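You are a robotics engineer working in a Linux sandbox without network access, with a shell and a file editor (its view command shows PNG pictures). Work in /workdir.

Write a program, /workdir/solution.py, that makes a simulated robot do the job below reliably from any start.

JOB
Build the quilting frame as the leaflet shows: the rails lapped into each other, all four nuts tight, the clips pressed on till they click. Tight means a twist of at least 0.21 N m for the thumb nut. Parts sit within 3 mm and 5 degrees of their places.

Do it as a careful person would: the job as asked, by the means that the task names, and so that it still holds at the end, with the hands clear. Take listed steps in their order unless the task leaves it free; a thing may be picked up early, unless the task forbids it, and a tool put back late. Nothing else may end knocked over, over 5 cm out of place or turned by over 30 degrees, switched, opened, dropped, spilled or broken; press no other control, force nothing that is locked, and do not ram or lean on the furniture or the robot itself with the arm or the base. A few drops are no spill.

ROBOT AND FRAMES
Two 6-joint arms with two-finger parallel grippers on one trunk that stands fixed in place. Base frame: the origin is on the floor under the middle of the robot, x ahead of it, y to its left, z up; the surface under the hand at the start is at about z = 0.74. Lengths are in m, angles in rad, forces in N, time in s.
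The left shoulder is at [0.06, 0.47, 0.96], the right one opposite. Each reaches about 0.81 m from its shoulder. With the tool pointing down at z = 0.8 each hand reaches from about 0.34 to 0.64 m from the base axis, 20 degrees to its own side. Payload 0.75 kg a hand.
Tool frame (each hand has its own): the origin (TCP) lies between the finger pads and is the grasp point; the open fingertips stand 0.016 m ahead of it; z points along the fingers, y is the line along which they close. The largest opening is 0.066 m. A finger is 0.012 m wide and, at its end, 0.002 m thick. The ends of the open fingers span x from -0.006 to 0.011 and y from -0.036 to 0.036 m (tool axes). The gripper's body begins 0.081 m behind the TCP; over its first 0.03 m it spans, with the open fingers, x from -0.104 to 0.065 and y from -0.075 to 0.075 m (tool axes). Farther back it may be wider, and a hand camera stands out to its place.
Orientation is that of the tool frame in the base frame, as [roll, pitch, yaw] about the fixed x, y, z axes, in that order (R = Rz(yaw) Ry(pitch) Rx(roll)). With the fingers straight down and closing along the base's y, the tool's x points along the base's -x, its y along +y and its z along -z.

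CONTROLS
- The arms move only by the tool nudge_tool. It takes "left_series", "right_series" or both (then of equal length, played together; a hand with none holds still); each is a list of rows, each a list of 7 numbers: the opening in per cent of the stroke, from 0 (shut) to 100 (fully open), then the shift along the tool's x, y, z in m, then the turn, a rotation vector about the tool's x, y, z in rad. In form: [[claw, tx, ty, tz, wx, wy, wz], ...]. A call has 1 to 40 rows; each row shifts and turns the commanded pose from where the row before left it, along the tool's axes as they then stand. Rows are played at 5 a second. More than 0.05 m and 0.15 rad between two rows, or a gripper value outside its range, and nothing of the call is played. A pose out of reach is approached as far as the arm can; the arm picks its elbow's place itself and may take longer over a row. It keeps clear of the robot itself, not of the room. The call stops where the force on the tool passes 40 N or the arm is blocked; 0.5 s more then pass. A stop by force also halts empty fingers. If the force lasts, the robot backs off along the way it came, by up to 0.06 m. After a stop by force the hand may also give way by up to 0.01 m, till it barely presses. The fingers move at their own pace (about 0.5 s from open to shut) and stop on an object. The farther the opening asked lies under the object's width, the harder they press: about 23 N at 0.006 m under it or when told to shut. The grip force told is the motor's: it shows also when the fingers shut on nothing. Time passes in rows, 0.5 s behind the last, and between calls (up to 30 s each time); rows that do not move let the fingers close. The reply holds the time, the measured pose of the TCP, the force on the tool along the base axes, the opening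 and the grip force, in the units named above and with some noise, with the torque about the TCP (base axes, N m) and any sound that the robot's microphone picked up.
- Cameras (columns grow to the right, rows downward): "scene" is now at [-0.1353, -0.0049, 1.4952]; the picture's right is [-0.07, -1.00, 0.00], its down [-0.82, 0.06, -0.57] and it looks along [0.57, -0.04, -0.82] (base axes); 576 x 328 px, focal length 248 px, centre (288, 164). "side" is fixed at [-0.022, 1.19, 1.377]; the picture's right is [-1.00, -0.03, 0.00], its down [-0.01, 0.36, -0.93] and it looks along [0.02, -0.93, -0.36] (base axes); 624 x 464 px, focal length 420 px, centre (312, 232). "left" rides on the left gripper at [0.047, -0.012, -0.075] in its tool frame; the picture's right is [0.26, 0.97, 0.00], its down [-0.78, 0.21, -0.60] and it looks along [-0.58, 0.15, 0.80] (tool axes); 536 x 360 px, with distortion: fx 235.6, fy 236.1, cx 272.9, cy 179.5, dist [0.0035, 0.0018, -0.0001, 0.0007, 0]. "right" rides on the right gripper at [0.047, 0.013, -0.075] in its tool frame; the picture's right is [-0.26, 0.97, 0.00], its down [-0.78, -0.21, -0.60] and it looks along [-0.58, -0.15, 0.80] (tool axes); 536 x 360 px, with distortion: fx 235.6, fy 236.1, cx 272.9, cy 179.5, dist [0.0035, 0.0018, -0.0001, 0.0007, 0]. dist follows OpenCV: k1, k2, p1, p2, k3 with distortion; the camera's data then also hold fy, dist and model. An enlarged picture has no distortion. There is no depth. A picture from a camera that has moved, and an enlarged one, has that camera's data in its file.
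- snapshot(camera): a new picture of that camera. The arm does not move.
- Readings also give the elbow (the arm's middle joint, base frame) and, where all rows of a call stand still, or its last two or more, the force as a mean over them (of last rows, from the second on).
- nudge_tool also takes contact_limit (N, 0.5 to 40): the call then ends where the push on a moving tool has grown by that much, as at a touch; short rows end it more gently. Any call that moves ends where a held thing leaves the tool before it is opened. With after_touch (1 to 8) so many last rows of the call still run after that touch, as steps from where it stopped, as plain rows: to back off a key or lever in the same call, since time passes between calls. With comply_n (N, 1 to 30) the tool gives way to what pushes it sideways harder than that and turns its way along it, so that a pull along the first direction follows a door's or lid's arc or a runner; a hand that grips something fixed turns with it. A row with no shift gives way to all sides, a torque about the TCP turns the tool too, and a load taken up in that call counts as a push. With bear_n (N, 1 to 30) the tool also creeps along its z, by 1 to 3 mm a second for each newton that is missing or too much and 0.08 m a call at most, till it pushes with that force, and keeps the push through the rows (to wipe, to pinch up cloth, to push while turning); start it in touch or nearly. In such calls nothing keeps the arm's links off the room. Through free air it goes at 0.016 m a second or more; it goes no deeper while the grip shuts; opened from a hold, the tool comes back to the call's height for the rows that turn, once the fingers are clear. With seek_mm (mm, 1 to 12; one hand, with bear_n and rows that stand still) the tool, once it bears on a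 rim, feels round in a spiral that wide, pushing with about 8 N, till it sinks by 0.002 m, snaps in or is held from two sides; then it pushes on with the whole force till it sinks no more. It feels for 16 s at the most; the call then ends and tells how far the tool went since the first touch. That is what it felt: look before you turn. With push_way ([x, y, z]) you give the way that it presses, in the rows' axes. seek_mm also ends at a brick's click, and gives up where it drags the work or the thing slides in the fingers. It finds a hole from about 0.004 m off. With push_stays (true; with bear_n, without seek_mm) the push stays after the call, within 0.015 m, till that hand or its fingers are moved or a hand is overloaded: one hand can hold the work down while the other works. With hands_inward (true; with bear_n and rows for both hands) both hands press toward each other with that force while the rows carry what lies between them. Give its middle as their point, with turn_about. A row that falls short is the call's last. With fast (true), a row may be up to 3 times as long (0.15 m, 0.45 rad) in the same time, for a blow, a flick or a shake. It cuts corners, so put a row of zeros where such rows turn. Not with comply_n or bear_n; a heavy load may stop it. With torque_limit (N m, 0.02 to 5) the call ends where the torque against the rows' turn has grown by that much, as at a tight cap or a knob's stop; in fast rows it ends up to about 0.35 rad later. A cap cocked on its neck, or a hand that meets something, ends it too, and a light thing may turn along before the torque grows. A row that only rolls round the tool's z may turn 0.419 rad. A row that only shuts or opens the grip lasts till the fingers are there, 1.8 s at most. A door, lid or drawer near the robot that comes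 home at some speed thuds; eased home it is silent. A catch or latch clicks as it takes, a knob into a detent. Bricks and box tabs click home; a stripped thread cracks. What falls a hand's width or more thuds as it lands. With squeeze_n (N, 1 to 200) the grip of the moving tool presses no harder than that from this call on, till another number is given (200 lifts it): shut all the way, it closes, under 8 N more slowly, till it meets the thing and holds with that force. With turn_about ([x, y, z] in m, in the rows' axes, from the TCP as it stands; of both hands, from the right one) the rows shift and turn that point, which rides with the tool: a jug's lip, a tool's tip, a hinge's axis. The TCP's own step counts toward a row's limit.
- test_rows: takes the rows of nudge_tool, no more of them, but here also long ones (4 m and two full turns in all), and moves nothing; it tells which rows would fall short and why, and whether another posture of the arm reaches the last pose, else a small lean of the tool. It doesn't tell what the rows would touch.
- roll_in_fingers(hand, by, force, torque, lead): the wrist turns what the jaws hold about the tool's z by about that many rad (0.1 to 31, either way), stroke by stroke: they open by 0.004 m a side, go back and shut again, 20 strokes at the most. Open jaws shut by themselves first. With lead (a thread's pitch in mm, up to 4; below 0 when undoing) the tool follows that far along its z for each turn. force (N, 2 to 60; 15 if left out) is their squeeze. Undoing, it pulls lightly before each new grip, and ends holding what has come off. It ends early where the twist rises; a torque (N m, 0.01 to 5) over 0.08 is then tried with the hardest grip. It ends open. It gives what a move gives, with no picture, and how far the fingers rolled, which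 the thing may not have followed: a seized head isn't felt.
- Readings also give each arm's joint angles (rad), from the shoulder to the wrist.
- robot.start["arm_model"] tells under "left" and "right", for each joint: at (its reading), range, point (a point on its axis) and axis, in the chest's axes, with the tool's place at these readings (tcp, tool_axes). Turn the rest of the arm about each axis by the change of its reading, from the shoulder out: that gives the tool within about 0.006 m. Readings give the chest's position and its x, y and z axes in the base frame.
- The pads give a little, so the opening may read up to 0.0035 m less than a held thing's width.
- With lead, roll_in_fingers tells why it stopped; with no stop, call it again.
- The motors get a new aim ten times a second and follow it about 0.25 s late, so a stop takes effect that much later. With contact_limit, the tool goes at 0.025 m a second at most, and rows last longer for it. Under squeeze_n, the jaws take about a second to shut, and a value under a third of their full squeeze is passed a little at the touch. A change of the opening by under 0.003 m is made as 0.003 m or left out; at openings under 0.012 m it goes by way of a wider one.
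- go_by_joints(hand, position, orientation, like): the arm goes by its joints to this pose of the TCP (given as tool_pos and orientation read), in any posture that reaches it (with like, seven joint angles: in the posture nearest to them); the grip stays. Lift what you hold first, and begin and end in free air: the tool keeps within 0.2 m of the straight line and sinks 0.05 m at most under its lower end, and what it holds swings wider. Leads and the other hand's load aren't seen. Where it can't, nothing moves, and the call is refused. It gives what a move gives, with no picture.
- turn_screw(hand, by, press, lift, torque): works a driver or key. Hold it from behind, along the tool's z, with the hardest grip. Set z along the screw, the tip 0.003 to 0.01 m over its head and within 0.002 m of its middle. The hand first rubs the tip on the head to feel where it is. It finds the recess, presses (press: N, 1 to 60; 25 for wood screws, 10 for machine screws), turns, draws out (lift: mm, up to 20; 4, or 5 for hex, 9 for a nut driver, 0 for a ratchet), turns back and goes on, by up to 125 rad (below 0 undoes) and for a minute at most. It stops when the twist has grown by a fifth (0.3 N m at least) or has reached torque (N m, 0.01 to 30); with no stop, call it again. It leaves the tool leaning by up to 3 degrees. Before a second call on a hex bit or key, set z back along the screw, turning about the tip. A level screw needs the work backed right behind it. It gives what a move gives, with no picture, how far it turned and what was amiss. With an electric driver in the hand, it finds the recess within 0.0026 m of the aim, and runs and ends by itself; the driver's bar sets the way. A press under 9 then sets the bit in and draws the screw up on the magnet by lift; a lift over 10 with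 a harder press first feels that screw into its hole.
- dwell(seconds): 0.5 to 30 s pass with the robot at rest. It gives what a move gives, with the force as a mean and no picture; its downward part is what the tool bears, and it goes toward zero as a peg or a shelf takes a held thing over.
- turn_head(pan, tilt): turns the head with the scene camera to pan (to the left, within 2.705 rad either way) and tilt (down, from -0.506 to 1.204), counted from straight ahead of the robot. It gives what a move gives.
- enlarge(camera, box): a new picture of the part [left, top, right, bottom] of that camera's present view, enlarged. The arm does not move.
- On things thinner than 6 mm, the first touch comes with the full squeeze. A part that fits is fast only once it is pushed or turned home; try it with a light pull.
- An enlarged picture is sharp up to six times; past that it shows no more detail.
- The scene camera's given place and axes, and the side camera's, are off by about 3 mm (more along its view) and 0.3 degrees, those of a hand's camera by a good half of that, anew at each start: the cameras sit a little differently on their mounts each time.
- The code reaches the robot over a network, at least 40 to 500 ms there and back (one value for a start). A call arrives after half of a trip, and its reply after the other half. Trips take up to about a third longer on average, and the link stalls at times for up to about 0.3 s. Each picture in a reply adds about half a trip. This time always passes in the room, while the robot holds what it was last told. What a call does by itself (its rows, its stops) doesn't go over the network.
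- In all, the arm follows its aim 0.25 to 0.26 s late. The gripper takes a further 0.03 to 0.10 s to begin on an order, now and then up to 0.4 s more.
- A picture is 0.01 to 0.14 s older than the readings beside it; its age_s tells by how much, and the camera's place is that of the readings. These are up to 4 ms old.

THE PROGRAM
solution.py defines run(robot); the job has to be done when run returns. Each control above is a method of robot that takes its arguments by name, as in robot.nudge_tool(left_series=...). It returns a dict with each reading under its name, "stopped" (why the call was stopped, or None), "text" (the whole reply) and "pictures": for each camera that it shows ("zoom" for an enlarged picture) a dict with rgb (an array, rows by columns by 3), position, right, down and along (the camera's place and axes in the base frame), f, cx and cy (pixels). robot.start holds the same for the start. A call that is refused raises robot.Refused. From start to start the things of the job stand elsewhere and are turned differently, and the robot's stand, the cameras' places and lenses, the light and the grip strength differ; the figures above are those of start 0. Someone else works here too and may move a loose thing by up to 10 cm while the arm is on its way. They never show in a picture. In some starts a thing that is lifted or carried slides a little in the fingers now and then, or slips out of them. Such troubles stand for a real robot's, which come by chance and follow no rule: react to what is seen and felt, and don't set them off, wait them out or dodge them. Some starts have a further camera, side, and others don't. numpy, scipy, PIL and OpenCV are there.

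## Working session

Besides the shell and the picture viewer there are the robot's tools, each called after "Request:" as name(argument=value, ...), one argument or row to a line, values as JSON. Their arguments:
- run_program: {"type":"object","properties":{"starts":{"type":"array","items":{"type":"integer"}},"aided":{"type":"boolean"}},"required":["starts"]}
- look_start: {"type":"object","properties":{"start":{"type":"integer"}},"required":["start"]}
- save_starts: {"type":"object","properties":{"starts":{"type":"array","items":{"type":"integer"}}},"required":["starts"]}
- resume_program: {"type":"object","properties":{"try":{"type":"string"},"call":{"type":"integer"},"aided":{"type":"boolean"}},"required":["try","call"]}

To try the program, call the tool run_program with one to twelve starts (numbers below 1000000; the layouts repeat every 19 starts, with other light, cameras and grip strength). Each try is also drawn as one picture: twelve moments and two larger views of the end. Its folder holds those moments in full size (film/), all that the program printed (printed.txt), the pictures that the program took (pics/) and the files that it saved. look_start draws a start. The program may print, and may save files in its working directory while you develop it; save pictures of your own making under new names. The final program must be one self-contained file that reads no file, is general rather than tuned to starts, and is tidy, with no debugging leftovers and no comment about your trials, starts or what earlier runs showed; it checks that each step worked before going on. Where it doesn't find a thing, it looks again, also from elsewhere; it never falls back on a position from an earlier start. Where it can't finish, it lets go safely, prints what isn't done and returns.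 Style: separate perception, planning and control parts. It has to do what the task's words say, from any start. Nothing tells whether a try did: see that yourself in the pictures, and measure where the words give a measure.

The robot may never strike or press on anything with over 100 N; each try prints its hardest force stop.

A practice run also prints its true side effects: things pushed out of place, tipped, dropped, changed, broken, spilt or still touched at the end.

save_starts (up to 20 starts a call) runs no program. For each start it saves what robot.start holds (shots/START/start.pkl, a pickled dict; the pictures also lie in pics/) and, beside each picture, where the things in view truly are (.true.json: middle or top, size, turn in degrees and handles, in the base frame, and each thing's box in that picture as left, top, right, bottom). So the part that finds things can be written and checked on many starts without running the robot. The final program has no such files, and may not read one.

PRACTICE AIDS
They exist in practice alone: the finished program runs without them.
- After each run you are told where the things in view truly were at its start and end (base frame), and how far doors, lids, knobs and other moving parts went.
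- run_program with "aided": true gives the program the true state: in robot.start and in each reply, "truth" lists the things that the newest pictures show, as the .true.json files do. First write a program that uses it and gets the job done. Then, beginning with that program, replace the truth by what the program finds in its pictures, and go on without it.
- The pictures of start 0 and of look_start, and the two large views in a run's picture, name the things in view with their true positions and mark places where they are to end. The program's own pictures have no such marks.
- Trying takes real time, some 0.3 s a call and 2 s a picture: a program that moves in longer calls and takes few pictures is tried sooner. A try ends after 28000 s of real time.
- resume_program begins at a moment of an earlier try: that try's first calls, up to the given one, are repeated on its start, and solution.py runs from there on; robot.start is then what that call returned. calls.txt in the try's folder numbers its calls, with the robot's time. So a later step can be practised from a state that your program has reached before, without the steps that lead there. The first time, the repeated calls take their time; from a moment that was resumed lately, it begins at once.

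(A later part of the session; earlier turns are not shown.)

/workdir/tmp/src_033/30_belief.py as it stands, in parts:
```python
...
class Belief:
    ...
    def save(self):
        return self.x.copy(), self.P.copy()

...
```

```bash
cd /workdir; ls runs | tail -15; cmp solution.py tmp/solution_v1.py && echo same; wc -l solution.py
```

```text
032_start109
032_start110
032_start111
032_start113
032_start99
033_start190
033_start191
033_start192
033_start193
033_start194
033_start195
033_start197
033_start205
033_start206
033_start207
same
2326 solution.py
```

```bash
cd /workdir; ls runs/033_start190; ls runs/033_start190/film; for d in runs/033_start*; do echo == $d; cat $d/printed.txt | tail -30; done
```

```text
calls.txt
film
film.png
pics
printed.txt
solution.py
00_0s.png
01_65s.png
02_133s.png
03_286s.png
04_443s.png
05_693s.png
06_952s.png
07_1176s.png
08_1450s.png
09_1981s.png
10_2438s.png
11_2867s.png
== runs/033_start190
The frame is built. The nuts took 0.39, 0.36, 0.37, 0.37 N m; 4 clips were heard to click.
== runs/033_start191
Trying again, as the thumb nut isn't seen where it should be.
The frame is built. The nuts took 0.39, 0.35, 0.40, 0.37 N m; 4 clips were heard to click.
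== runs/033_start192
Trying again, as the thumb nut isn't seen from nearby.
Trying again, as the thumb nut has left the fingers.
Trying again, as the clip has swung in the fingers.
Trying again, as the clip isn't seen where it should be.
The frame is built. The nuts took 0.37, 0.37, 0.35, 0.41 N m; 4 clips were heard to click.
== runs/033_start193
Trying again, as the thumb nut isn't seen where it should be.
Trying again, as the fingers slid off the nut.
Trying again, as the fingers don't get round the nut.
Trying again, as the base isn't seen where it should be.
The frame is built. The nuts took 0.34, 0.39, 0.35, 0.36 N m; 4 clips were heard to click.
== runs/033_start194
Trying again, as the fingers don't get round the nut.
Trying again, as the clip isn't seen where it should be.
The frame is built. The nuts took 0.40, 0.34, 0.38, 0.34 N m; 4 clips were heard to click.
== runs/033_start195
The frame is built. The nuts took 0.37, 0.41, 0.39, 0.40 N m; 4 clips were heard to click.
== runs/033_start197
Trying again, as the fingers slid off the nut.
The frame is built. The nuts took 0.36, 0.36, 0.36, 0.37 N m; 4 clips were heard to click.
== runs/033_start205
Trying again, as the fingers slid off the nut.
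Trying again, as the fingers slid off the nut.
Trying again, as the fingers slid off the nut.
The frame is built. The nuts took 0.34, 0.36, 0.37, 0.34 N m; 4 clips were heard to click.
== runs/033_start206
The frame is built. The nuts took 0.34, 0.37, 0.35, 0.34 N m; 4 clips were heard to click.
== runs/033_start207
The frame is built. The nuts took 0.36, 0.37, 0.39, 0.35 N m; 4 clips were heard to click.
```

View /workdir/runs/033_start205/film.png

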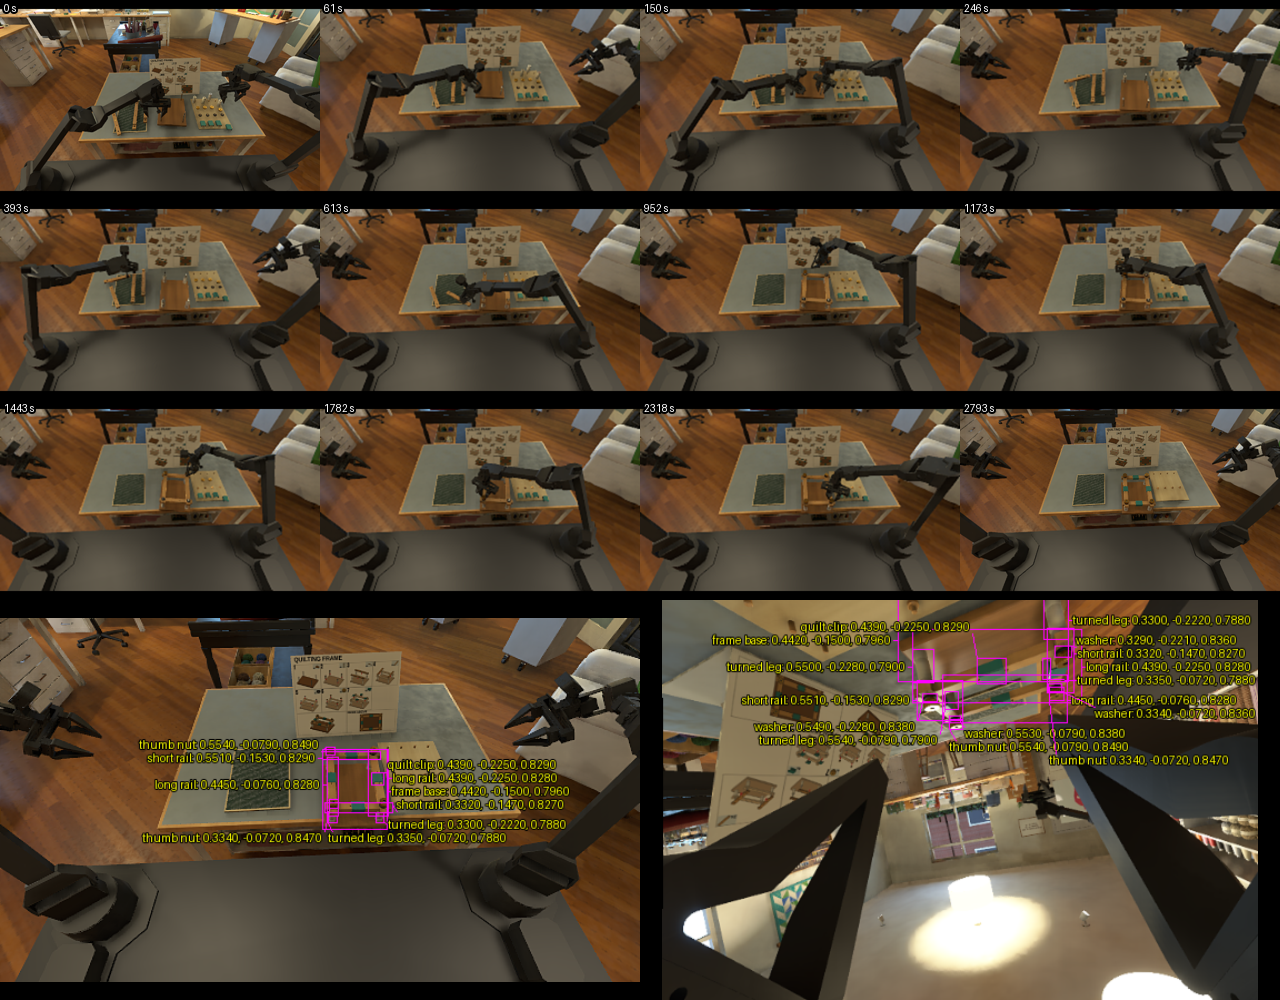

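```bash
cd /workdir; python3 -c "
from PIL import Image
import glob
for f in sorted(glob.glob('runs/033_start*/film.png')): print(f, Image.open(f).size)
print(Image.open(glob.glob('runs/033_start190/film/11*')[0]).size)
"; for d in runs/033_start*; do tail -1 $d/calls.txt | cut -c1-100; done; df -h . | tail -1; free -m; wc -l src/*
```

```text
runs/033_start190/film.png (1280, 1000)
runs/033_start191/film.png (1280, 1000)
runs/033_start192/film.png (1280, 1000)
runs/033_start193/film.png (1280, 1000)
runs/033_start194/film.png (1280, 1000)
runs/033_start195/film.png (1280, 1000)
runs/033_start197/film.png (1280, 1000)
runs/033_start205/film.png (1280, 1000)
runs/033_start206/film.png (1280, 1000)
runs/033_start207/film.png (1280, 1000)
(640, 400)
2193 2866.8 s nudge_tool
1594 2427.7 s nudge_tool
1886 2937.8 s nudge_tool
2132 3271.2 s nudge_tool
2974 3803.3 s nudge_tool
1777 2788.8 s nudge_tool
1638 2668.8 s nudge_tool
2134 2792.9 s nudge_tool
1899 2829.0 s nudge_tool
2359 2977.7 s nudge_tool
/dev/vda        252G   13G   69G  16% /
               total        used        free      shared  buff/cache   available
Mem:            3984         441        3446          13         392        3543
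Swap:              0           0           0
   112 src/00_head.py
    49 src/10_kin.py
   212 src/20_shapes.py
   288 src/30_belief.py
   206 src/35_fit.py
   124 src/38_overview.py
    36 src/40_scene.py
   194 src/42_world.py
   420 src/50_plan.py
   143 src/60_arm.py
   540 src/70_build.py
  2324 total
```

```bash
cd /workdir; for d in runs/033_start*; do echo $d $(ls $d/pics | wc -l) $(ls $d/pics | grep png | sort -t_ -k1 -n | tail -4 | tr '\n' ' '); done; tail -25 runs/033_start205/calls.txt; cat tools/mont.py
```

```text
runs/033_start190 1076 2246_right.png 2247_zoom.png 2248_zoom.png 2254_right.png
runs/033_start191 948 1640_right.png 1641_zoom.png 1642_zoom.png 1648_right.png
runs/033_start192 1080 1931_right.png 1932_zoom.png 1933_zoom.png 1942_right.png
runs/033_start193 1178 2185_right.png 2186_zoom.png 2187_zoom.png 2193_right.png
runs/033_start194 1300 3028_right.png 3029_zoom.png 3030_zoom.png 3033_right.png
runs/033_start195 940 1828_right.png 1829_zoom.png 1830_zoom.png 1835_right.png
runs/033_start197 928 1684_right.png 1685_zoom.png 1686_zoom.png 1691_right.png
runs/033_start205 1124 2186_right.png 2187_zoom.png 2188_zoom.png 2193_right.png
runs/033_start206 1014 1945_right.png 1946_zoom.png 1947_zoom.png 1953_right.png
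runs/033_start207 1088 2409_right.png 2410_zoom.png 2411_zoom.png 2416_right.png
2110 2762.3 s snapshot
2111 2763.2 s go_by_joints
2112 2767.6 s nudge_tool
2113 2767.7 s snapshot
2114 2767.9 s snapshot
2115 2768.0 s enlarge
2116 2769.5 s nudge_tool
2117 2769.6 s snapshot
2118 2769.7 s enlarge
2119 2769.8 s enlarge
2120 2771.0 s nudge_tool
2121 2771.8 s nudge_tool
2122 2772.8 s nudge_tool
2123 2774.3 s nudge_tool
2124 2774.4 s snapshot
2125 2775.6 s nudge_tool
2126 2776.4 s nudge_tool
2127 2777.3 s nudge_tool
2128 2778.4 s nudge_tool
2129 2779.1 s nudge_tool
2130 2779.9 s go_by_joints
2131 2781.3 s nudge_tool
2132 2783.7 s nudge_tool
2133 2784.5 s go_by_joints
2134 2792.9 s nudge_tool
import sys
from PIL import Image, ImageDraw
# usage: mont.py out cols scale files...
out=sys.argv[1]; cols=int(sys.argv[2]); sc=float(sys.argv[3]); fs=sys.argv[4:]
ims=[Image.open(f).convert('RGB') for f in fs]
ims=[i.resize((int(i.width*sc),int(i.height*sc)),Image.LANCZOS) for i in ims]
w=max(i.width for i in ims); h=max(i.height for i in ims)
rows=(len(ims)+cols-1)//cols
M=Image.new('RGB',(w*cols,h*rows))
d=ImageDraw.Draw(M)
for k,i in enumerate(ims):
    M.paste(i,((k%cols)*w,(k//cols)*h))
    p=fs[k].split('/')
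    d.text(((k%cols)*w+2,(k//cols)*h+2),(p[-3]+'/' if len(p)>2 else '')+p[-1],fill=(255,255,0))
M.save(out)
```

```bash
cd /workdir; cat src/70_build.py | head -290
```

```text
class Builder:
    """Does the job, step by step, and checks each step."""

    PADS = Z * 0.01
    PITCH = 1.25 * MM
    TWIST, LEAST_TWIST = 0.34, 0.23     # N m: what is aimed at, and what will do where the fingers keep slipping first

    def __init__(self, robot):
        self.scene = Scene()
        self.base, self.cameras = self.scene.base, Cameras(robot, self.scene.belief)
        self.arms = {hand: Arm(robot, hand) for hand in self.cameras.hands.values()}
        self.planner = Planner(self.scene, list(self.arms))
        self.steps, self.arm, self.held, self.work_place = leaflet(), None, None, None
        self.troubles = (Trouble, robot.Refused, ValueError, IndexError, cv2.error)

    # ---- Moving about

    def use(self, hand):
        """Makes a hand the working one; the other waits aside."""
        if self.arm is not self.arms[hand]:
            self.park()
            self.arm = self.arms[hand]

    def park(self):
        if self.arm:
            self.travel(self.planner.lookout(self.arm.hand))
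            self.arm = None

    def travel(self, T):
        arm = self.arm
        if not self.held:
            arm.opening = Arm.STROKE
        arm.restart()
        self.expect(arm.follow(self.planner.path(arm.hand, arm.aim, arm.hand.posture(T), self.held)))

    def move(self, T, step=0.006):
        self.expect(self.arm.line(T, step))

    def expect(self, arrived):
        if self.held and self.arm.empty():
            raise Slipped(f"the {self.held.kind.name} has left the fingers")
        self.arm.expect(arrived)

    # ---- Looking

    def watch(self, view, *bodies):
        evidence = self.scene.track(view, bodies)
        for body in bodies:
            if evidence.share(body, 1) < 0.4:
                body.doubtful = True
                raise Trouble(f"the {body.kind.name} isn't seen where it should be")

    def look(self, *bodies):
        self.watch(self.cameras.whole(self.arm.hand), *bodies)

    def side_views(self, points):
        """Close-ups of a place from idle hands and from the head."""
        idle = [hand for hand, arm in self.arms.items() if arm is not self.arm]
        return [self.cameras.close_up(owner, points, 0.06) for owner in [*idle, self.cameras.head]]

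    def viewpoints(self, target, hand=None, skipped=0):
        """Takes a hand's camera to up to three places from which it sees a point, and yields the hand at each."""
        hand = hand or self.planner.nearest_hand(target)
        self.use(hand)
        for T in np.roll(self.planner.vantages(hand, target), -skipped, 0)[:3]:
            self.travel(T)
            yield hand

    def find_base(self):
        """Finds the base anew, as it may have been pushed."""
        self.base.loosen(self.base.freedom())
        view = self.cameras.close_up(self.cameras.head, apply(self.base.pose(), BASE.corners), 0.03)
        self.scene.track(view, [self.base])

    def survey(self):
        self.park()
        self.scene.survey(self.cameras.overview())

    def look_round(self, targets, hand=None):
        """Looks at places with a hand's camera, which shows both the things there and the arm's errors."""
        for k, target in enumerate(targets):
            for view in map(self.cameras.whole, self.viewpoints(target, hand, k)):
                before, evidence = self.scene.belief.save(), self.scene.fit(view)
                shares = [evidence.share(body) for body in evidence.sought]
                if not shares or np.median(shares) > 0.6:
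                    self.scene.search([view])
                    break
                self.scene.belief.restore(before)

    def get_bearings(self):
        for hand in self.arms:
            self.use(hand)
        self.cameras.aim_head((0.45, -0.03, TABLE))
        self.survey()
        self.need_base()
        for hand in self.arms:
            trays = [tray.pose()[:3, 3] for tray in self.scene.trays]
            tray = min(trays, key=lambda p: size(p - hand.kinematics.shoulder))
            self.look_round([tray + share * (self.base.middle() - tray) for share in (0.5, 0, 0, 1)], hand)

    def hunt(self, body):
        """Looks for a missing part with the hands' cameras, first where it was last."""
        targets = np.array([(x, y, TABLE) for x in (0.32, 0.5) for y in np.arange(-0.54, 0.55, 0.18)])
        targets = [self.base.middle(), *targets[self.scene.on_table(targets, 0)]]
        for target in sorted(targets, key=lambda p: size(p - body.middle())):
            if not body.known:
                self.look_round([target])
        if not body.known:
            self.scene.phantoms.clear()

    def need_base(self):
        if not self.base.known:
            self.hunt(self.base)
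        if not self.base.known:
            raise Trouble("the base isn't seen")

    def examine(self, body):
        """Makes sure from nearby that a part is there, and finds which way up it lies."""
        middle, wholes, close_ups = body.middle(), [], []
        for hand in self.viewpoints(middle):
            wholes.append(self.cameras.whole(hand).kept())
            close_ups.append(self.cameras.close_up(hand, apply(body.pose(), body.kind.corners), 0.03).kept())
        body.doubtful = False
        if wholes and not self.scene.reconsider(body, wholes, close_ups):
            self.scene.phantoms.append((body.kind, middle))
            body.lose()
            raise Trouble(f"the {body.kind.name} isn't seen from nearby")

    # ---- Taking and leaving

    def approach(self, body, hold):
        """Brings the open fingers round a body, looking again at each stage."""
        arm, watched = self.arm, [self.base, body] if body.parent else [body]
        planned = apply(body.pose(), body.kind.corners)
        self.travel(body.pose() @ hold @ pose(-Z * Planner.APPROACH))
        arm.opening = np.clip(span(body.kind, hold) + FINGER_ROOM, 0.034, Arm.STROKE)
        for gap in (0.055, 0.03, 0.025):
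            self.look(*watched)
            if body in self.scene.loose() and np.abs(apply(body.pose(), body.kind.corners) - planned).max() > 0.007:
                body.doubtful = True
                raise Trouble(f"the {body.kind.name} doesn't lie as it seemed to")
            self.move(body.pose() @ hold @ pose(-Z * gap))
        T = body.pose() @ hold
        arm.settle(T @ pose(-Z * 0.025), self.PADS, 0.0012, 4)
        self.move(T @ pose(-Z * MM))
        miss = size(apply(arm.hand.pose(), self.PADS) - apply(T, self.PADS))
        if miss > 0.006 or arm.settle(T, self.PADS, MM, 3) > 0.003:
            self.planner.failures.append(T)
            raise Trouble(f"the fingers don't get round the {body.kind.name}")

    def close_on(self, body, hold=pose()):
        if abs(self.arm.grip(0) + MM - span(body.kind, hold)) > 0.004:
            self.planner.failures.append(self.arm.hand.pose())
            raise Trouble(f"the fingers didn't close on the {body.kind.name}")

    def take(self, body, hand, hold):
        self.use(hand)
        self.approach(body, hold)
        self.close_on(body, hold)
        local = inverse(hand.pose()) @ body.pose()
        local = turned(local, swing((local @ hold)[:3, 1], Y), self.PADS)
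        local = shifted(local, -Y * apply(local @ hold, self.PADS)[1])
        body.put(hand.pose() @ local, doubt([1, 0.5, 1], [1.5, 2, 1]), hand)
        self.held = body

    def pick(self, body, hand, hold):
        self.take(body, hand, hold)
        self.move(self.planner.way_out(hand, body))
        self.look(body)

    def let_go(self, parent=None):
        """Opens the hand and draws it back."""
        arm, body, self.held = self.arm, self.held, None
        if body:
            body.put(body.kind.settled(body.pose()), doubt([1, 1, 2], 2 * min(1, 0.1 / body.kind.extent[0])), parent)
        arm.grip(min(Arm.STROKE, max(arm.opening, arm.hand.width + FINGER_ROOM)))
        self.move(arm.hand.pose() @ pose(-Z * 0.045))

    def set_down(self, places, fees=0):
        body = self.held
        place = self.planner.placing(self.arm.hand, body, places, 0.04, fees)
        self.travel(shifted(place, Z * 0.025) @ inverse(body.local()))
        self.find_load()
        self.move(shifted(place, Z * 0.008) @ inverse(body.local()))
        self.arm.settle(shifted(place, Z * 0.006) @ inverse(body.local()), self.PADS, 0.0012, 4)
        self.move(place @ inverse(body.local()), 0.002)
        self.let_go()
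        self.look(body)

    def find_load(self):
        """Finds the load anew, as it may slide or swing in the fingers; tells whether it is held much as it was."""
        body, view = self.held, self.cameras.whole(self.arm.hand)
        body.loosen(doubt([0.8, 0, 0.8], [0, 1.5, 0]))
        if self.scene.track(view, [body]).share(body, 1) > 0.4:
            return True
        swung = [turned(body.local(), Y * angle * DEG, self.PADS) for angle in sorted(range(-90, 91, 6), key=abs)]
        self.scene.find_among(body, view.owner, swung, doubt([3, 1, 3], [2, 3, 1]), [view])
        return False

    def check_load(self):
        if not self.find_load():
            raise Trouble(f"the {self.held.kind.name} has swung in the fingers")

    # ---- Bringing the base within reach

    def draw_base_near(self, goal):
        """Slides the base by two studs, one in each hand."""
        holds = dict(zip(self.arms.values(), self.planner.stud_holds(goal)))
        self.park()
        try:
            for self.arm, hold in holds.items():
                self.approach(self.base, hold)
                self.close_on(self.base)
                self.base.loosen(self.base.freedom() / 4)
            start = self.base.pose()
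            way = difference(goal, start)
            shares = np.linspace(0, 1 + 0.003 / max(0.05, size(way[:3])), 30)[1:]
            places = [moved(start, share * way) for share in shares]
            grips = {arm: inverse(start) @ arm.hand.pose() for arm in holds}
            play({arm: arm.rows(arm.leading([arm.hand.posture(T @ grips[arm]) for T in places])) for arm in holds})
            a, b = [apply(start @ grips[arm], self.PADS) for arm in holds]
            c, d = [apply(arm.hand.pose(), self.PADS) for arm in holds]
            end = turned(start, Z * wrap(heading(d - c) - heading(b - a)), (a + b) / 2)
            self.base.slide(shifted(end, (c + d - a - b) / 2 * [1, 1, 0]))
        finally:
            for self.arm in holds:
                self.let_go()
                self.park()

    def bring_base_near(self, first_heading):
        for _ in range(3):
            goal = self.planner.work_place(first_heading)
            if goal is None:
                return
            self.draw_base_near(goal)
            self.survey()

    # ---- Mounting

    def fetch(self, seat):
        """Gets a part into a hand that can put it on a seat, changing hand or grip on the way if need be."""
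        for body in self.scene.parts:
            if body.kind is seat.kind and not body.known:
                self.hunt(body)
        for body in self.scene.loose(seat.kind):
            if body.doubtful:
                self.examine(body)
        for body in self.planner.candidates(seat):
            for _ in range(6):
                cost, hand, hold, station = self.planner.route(body, seat)
                if cost == np.inf:
                    break
                body.doubtful = not body.kind.upright(body.pose())
                self.pick(body, hand, hold)
                if station is None:
                    return
                self.set_down(station)
                if body.doubtful:
                    self.examine(body)
        raise Trouble(f"no {seat.kind.name} can be brought to its place")

    def over(self, seat, rise):
        """The tool's pose that holds the load above a seat."""
        return shifted(self.base.pose() @ seat.place, Z * rise) @ inverse(self.held.local())

    def offsets(self, seat):
        """How far the bores or ends of the load are from where they belong."""
        return apply(self.held.pose(), seat.kind.marks) - apply(self.base.pose() @ seat.place, seat.kind.marks)

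    def bring_over(self, seat):
        hand, body = self.arm.hand, self.held
        place = self.planner.placing(hand, body, self.base.pose() @ seat.place, seat.entry + 0.015)
        seat.place = inverse(self.base.pose()) @ place
        sight = (self.over(seat, 0) @ hand.mount)[:3, 2]
        beyond = unit(sight * [1, 1, 0]) * 0.05 * max(0, -sight[2] - 0.4) * body.kind.round
        self.travel(shifted(self.over(seat, seat.entry + 0.022), beyond))
        self.check_load()
        self.look(self.base)
        self.watch(self.cameras.close_up(hand, [*apply(place, body.kind.marks) + Z * seat.entry, body.middle()], 0.025))

    def put_on(self, seat):
        """Lowers the load onto a seat and leaves it there."""
        arm, body, seat.body = self.arm, self.held, None
        arm.clicked = False
        with contextlib.suppress(Slipped):      # it may have dropped into its place
            for gate in seat.gates:
                self.pass_gate(seat, gate)
            tips = apply(seat.place @ inverse(body.local()), hand_cloud(0.024)[0][:4])
```

```bash
cd /workdir; cat src/70_build.py | tail -n +291
```

```text
            self.move(self.over(seat, max(seat.rise, seat.place[2, 3] - tips[:, 2].min())), 0.004)
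            if seat.kind is SHORT_RAIL:
                self.wiggle(seat, -0.002, 0.005)
            if seat.push:
                arm.press(self.over(seat, 0), seat.push)
        seat.body, seat.clicked = body, arm.clicked and seat.kind is CLIP
        self.let_go(self.base)

    def pass_gate(self, seat, gate):
        """Lowers the load past a height at which it may catch; if it does, feels round, then lifts it and aims anew."""
        arm, body = self.arm, self.held

        def caught():
            return self.offsets(seat)[:, 2].max() > gate - 0.003

        for attempt in range(8):
            if not caught():
                return
            short = -arm.hand.pose()[:3, 2] * [MM, MM, 0]   # a leaning hand slides forward when it meets something
            if attempt or gate == seat.entry:
                self.move(shifted(self.over(seat, gate + 0.005), short))
                self.check_load()
                body.loosen(doubt([0.6, 0.15, 0.6], [0.4, 1.2, 0.2]))
                self.scene.fit_all(self.side_views(apply(body.pose(), body.kind.marks)))
                arm.settle(shifted(self.over(seat, gate + 0.002), short), apply(body.local(), body.kind.marks), 0.0005)
            self.move(shifted(self.over(seat, gate - 0.006), short), 0.002)
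            if caught() and body.kind.round and attempt:
                arm.seek()
                self.find_base()
            elif caught() and not body.kind.round and (attempt > 1 or gate != seat.entry):
                self.wiggle(seat, gate - 0.006, 0.004 + MM * min(attempt, 4))
            self.base.loosen(self.base.freedom() / 5)
            if gate == seat.entry and not caught():
                self.check_load()
        if caught():
            raise Trouble(f"the {body.kind.name} doesn't go on")

    def wiggle(self, seat, rise, reach):
        """Stirs the load over its seat while it bears lightly on what it has caught on."""
        T, middle, length = self.over(seat, rise), self.held.middle(), max(0.15, seat.kind.extent[0])
        phases = np.linspace(0, 2 * np.pi, 37)[1:, None]
        sways = reach * np.minimum(1, 2 * np.sin(phases / 2)) * np.sin(phases * [4, 3, 5])
        poses = [shifted(turned(T, Z * spin / length, middle), [x, y, 0]) for x, y, spin in sways]
        self.expect(self.arm.follow([self.arm.hand.posture(T) for T in poses]))
        self.find_base()

    def inspect(self, seat, rise):
        """Tells whether a part that was let go sits at its place, and less than so high above its seat."""
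        body, kind = seat.body, seat.kind
        elsewhere = self.viewpoints(apply(self.base.pose() @ seat.place, kind.middle))
        hands = itertools.chain([self.arm.hand] if self.arm else [], elsewhere)
        for hand, reach in zip(hands, (1, 1, 2, 4)):
            self.find_base()
            corners = apply(self.base.pose() @ seat.place, kind.corners)
            views = [self.cameras.close_up(hand, corners, 0.08), *self.side_views(corners)]
            sigmas = kind.doubt(seat.place, 0.8 * reach, reach)
            if self.scene.find_among(body, self.base, seat.perches(), sigmas, views):
                offsets = apply(body.local(), kind.corners) - apply(seat.place, kind.corners)
                shift = offsets.mean(axis=0)
                if shift[2] > -0.002:
                    return size(shift[:2]) < 0.0028 and (shift[2] if kind.round else offsets[:, 2].max()) < rise
        seat.body = None
        body.lose()
        raise Trouble(f"the {kind.name} isn't seen at its place")

    def press_home(self, seat):
        """Presses a clip that sits loosely on its rail with the shut fingertips."""
        clip = seat.body
        hand, hold = self.planner.best_hold(clip)
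        self.use(hand)
        top = shifted(hold, Z * (CLIP.height - apply(hold, hand_cloud(0)[0])[:, 2].min()))
        self.travel(shifted(clip.pose() @ top, Z * 0.04))
        self.look(self.base, clip)
        self.arm.grip(0)
        self.move(shifted(clip.pose() @ top, Z * 0.004))
        self.arm.settle(shifted(clip.pose() @ top, Z * 0.003), self.PADS, MM, 4)
        self.arm.clicked = False
        self.arm.press(shifted(clip.pose() @ top, -Z * seat.rise), seat.push + 4)
        seat.clicked = self.arm.clicked
        self.move(shifted(hand.pose(), Z * 0.03))
        self.arm.grip(Arm.STROKE)
        if not seat.clicked and not self.inspect(seat, MM):
            self.planner.failures.append(clip.pose() @ hold)
            raise Trouble("the clip doesn't click on")

    # ---- Tightening

    def tighten(self, seat):
        """Runs a nut down stroke by stroke, then twists it tight."""
        nut = seat.body
        on_stud = pose([*seat.place[:2, 3], nut.local()[2, 3]])
        nut.put(self.base.pose() @ on_stud, doubt([0.3, 0.3, 0.6], 0.1), self.base)
        hand, arc = self.planner.stroke(nut)
        self.use(hand)
        self.approach(nut, arc[0])
        down, enough = False, self.TWIST
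        for count in range(14 + 480 // len(arc)):
            if down:
                seat.twist = self.twist(nut, arc)
                if seat.twist > enough:
                    self.let_go()
                    return
                enough = max(self.LEAST_TWIST, enough - 0.03 * (seat.twist > 0.18))
            else:
                down = self.spin(nut, arc)
            if self.off_centre(nut, arc) > 0.009:
                raise Trouble("the fingers slid off the nut")
            reached = np.argmax(np.sum((nut.pose() @ arc)[:, :3, 1] * hand.pose()[:3, 1], axis=1))
            self.arm.grip(span(NUT) + FINGER_ROOM)
            self.arm.affirm()
            self.expect(self.arm.follow([hand.posture(nut.pose() @ T) for T in arc[reached::-1]]))
            nut.anchor[2, 3] -= min(self.PITCH * reached / 48, max(0, nut.local()[2, 3] - seat.place[2, 3]))
            nut.loosen(doubt([0, 0, 0.3 + 0.7 * down], 0))
            self.base.loosen(self.base.freedom() / 4)
            self.look(self.base)
            if down or count % 4 == 3:
                self.scene.fit_all(self.side_views(nut.middle()))
                down = down and nut.local()[2, 3] < seat.place[2, 3] + 0.002
            if self.arm.settle(nut.pose() @ arc[0], self.PADS, MM, 4) > 0.003:
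                raise Trouble("the fingers don't get round the nut")
        raise Trouble("the nut doesn't get tight")

    def off_centre(self, nut, arc):
        """How far the hand has strayed from turning about a nut's axis."""
        return size((apply(self.arm.hand.pose() @ inverse(arc[0]), NUT.middle) - nut.middle())[:2])

    def spin(self, nut, arc):
        """Turns a loose nut by a stroke, pulling slightly so that the base doesn't wander; tells whether it resists."""
        arm, stray = self.arm, (nut.pose() - self.work_place @ nut.local())[:2, 3]
        pull = np.append(np.clip(-0.3 * stray, -0.002, 0.002), -MM)
        self.close_on(nut)
        free = arm.follow([arm.hand.posture(shifted(nut.pose() @ T, pull)) for T in arc[1:]], torque_limit=0.12)
        return not free or arm.twist(nut.middle()) > 0.15

    def twist(self, nut, arc):
        """Turns a nut on in small steps till it is tight; gives the greatest twist beyond the arm's own friction."""
        arm, twists, greatest = self.arm, [0], 0
        angles = np.arange(3, min(7.5 * (len(arc) - 1), 70), 3) * DEG
        poses = [turned(nut.pose() @ arc[0], -Z * angle, nut.middle()) for angle in angles]
        self.move(poses[0])
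        idle = arm.twist(nut.middle())
        self.close_on(nut)
        for T in poses[1:]:
            self.move(T)
            twists.append(arm.twist(nut.middle()) - idle)
            greatest = max(greatest, np.mean(twists[-2:]))
            if greatest > self.TWIST or self.off_centre(nut, arc) > 0.005:
                break
        return greatest

    # ---- The whole job

    def withdraw(self):
        """Takes the working hand straight out of whatever it is among, with its load if it still has it."""
        arm = self.arm
        arm.restart()
        if self.held:
            arm.grip(0)
            if arm.empty():
                self.held.lose()
                self.held = None
        if self.held:
            rise = Planner.CLEAR_HEIGHT - 0.015 - self.held.kind.bounds(self.held.pose())[0][2]
            self.move(shifted(arm.hand.pose(), Z * max(0, rise)), 0.005)
        elif arm.hand.pose()[2, 3] < Planner.CLEAR_HEIGHT + 0.01:
            self.let_go()

    def recover(self):
        """Gets the hands clear and empty, and takes stock."""
        if self.arm:
            self.withdraw()
        self.survey()
        if self.held:
            body = self.held
            self.use(body.parent)
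            self.find_load()
            places, fees = self.planner.turning_stations(body)
            body.doubtful = True
            self.set_down(places, fees + 4 * ~body.kind.upright(places))

    def persist(self, action, *arguments):
        """Carries out an action, taking stock and beginning it anew after each trouble."""
        for attempt in itertools.count():
            try:
                if attempt:
                    self.recover()
                return action(*arguments)
            except self.troubles as trouble:
                if attempt == 14:
                    raise
                print(f"Trying again, as {trouble}.")

    def fill(self, seat):
        """Puts a part on a seat, checks that it sits there, and fastens it."""
        self.need_base()
        if not seat.body:
            self.fetch(seat)
            self.bring_over(seat)
            self.put_on(seat)
        for attempt in itertools.count():
            if seat.clicked or self.inspect(seat, seat.rise + 0.002):
                break
            if attempt == 3:
                raise Trouble(f"the {seat.kind.name} doesn't go down")
            self.take(seat.body, *self.planner.best_hold(seat.body))
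            self.put_on(seat)
        if seat.kind is NUT:
            self.tighten(seat)
        else:
            if seat.kind is CLIP and not seat.clicked:
                self.press_home(seat)
            seat.body.put(self.base.pose() @ seat.place, seat.kind.doubt(seat.place, [0.6, 0.6, 0.3], 0.4), self.base)
        seat.done = True

    def build(self):
        self.persist(self.get_bearings)
        self.persist(self.bring_base_near, heading(self.base.pose()[:3, 0]))
        self.assemble()

    def assemble(self):
        self.work_place = self.base.pose()
        for step in self.steps:
            for seat in sorted([seat for seat in step if not seat.done], key=self.planner.ease):
                self.persist(self.fill, seat)
        self.persist(self.park)

    def give_up(self):
        """Leaves the hands empty and clear, as far as that can be done."""
        for action in (self.recover, lambda: self.held and self.let_go(), self.park):
            with contextlib.suppress(*self.troubles):
                action()

    def report(self):
        seats = [seat for step in self.steps for seat in step]
        left = collections.Counter(seat.kind.name for seat in seats if not seat.done)
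        if left:
            return "Not done: " + ", ".join(f"{count} x {name}" for name, count in left.items()) + "."
        twists = ", ".join(f"{seat.twist:.2f}" for seat in seats if seat.kind is NUT)
        clicks = sum(seat.clicked for seat in seats)
        return f"The frame is built. The nuts took {twists} N m; {clicks} clips were heard to click."


def run(robot):
    builder = Builder(robot)
    try:
        builder.build()
    except builder.troubles as trouble:
        print(f"Stopped, as {trouble}.")
        builder.give_up()
    print(builder.report())
```

```bash
cd /workdir; python3 - <<'E'
from PIL import Image, ImageDraw
import glob, numpy as np
ims=[]
for d in sorted(glob.glob('runs/033_start*')):
    f=sorted(glob.glob(d+'/film/11*'))[0]
    im=Image.open(f).convert('RGB')
    ims.append((d,im.crop((240,130,420,270)).resize((450,350),Image.LANCZOS)))
M=Image.new('RGB',(450*4,350*3))
dr=ImageDraw.Draw(M)
for k,(d,i) in enumerate(ims):
    M.paste(i,((k%4)*450,(k//4)*350)); dr.text(((k%4)*450+3,(k//4)*350+3),d,fill=(255,255,0))
M.save('tmp/ends033.png')
E
for d in runs/033_start*; do ls $d/pics/*_right.png $d/pics/*_left.png | sed 's/.*pics\///' | sort -n | tail -2 | head -1 | sed "s#^#$d/pics/#"; done > tmp/l.txt; python3 tools/mont.py tmp/ends033b.png 3 1.0 $(cat tmp/l.txt)
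```

```text
(no output)
```

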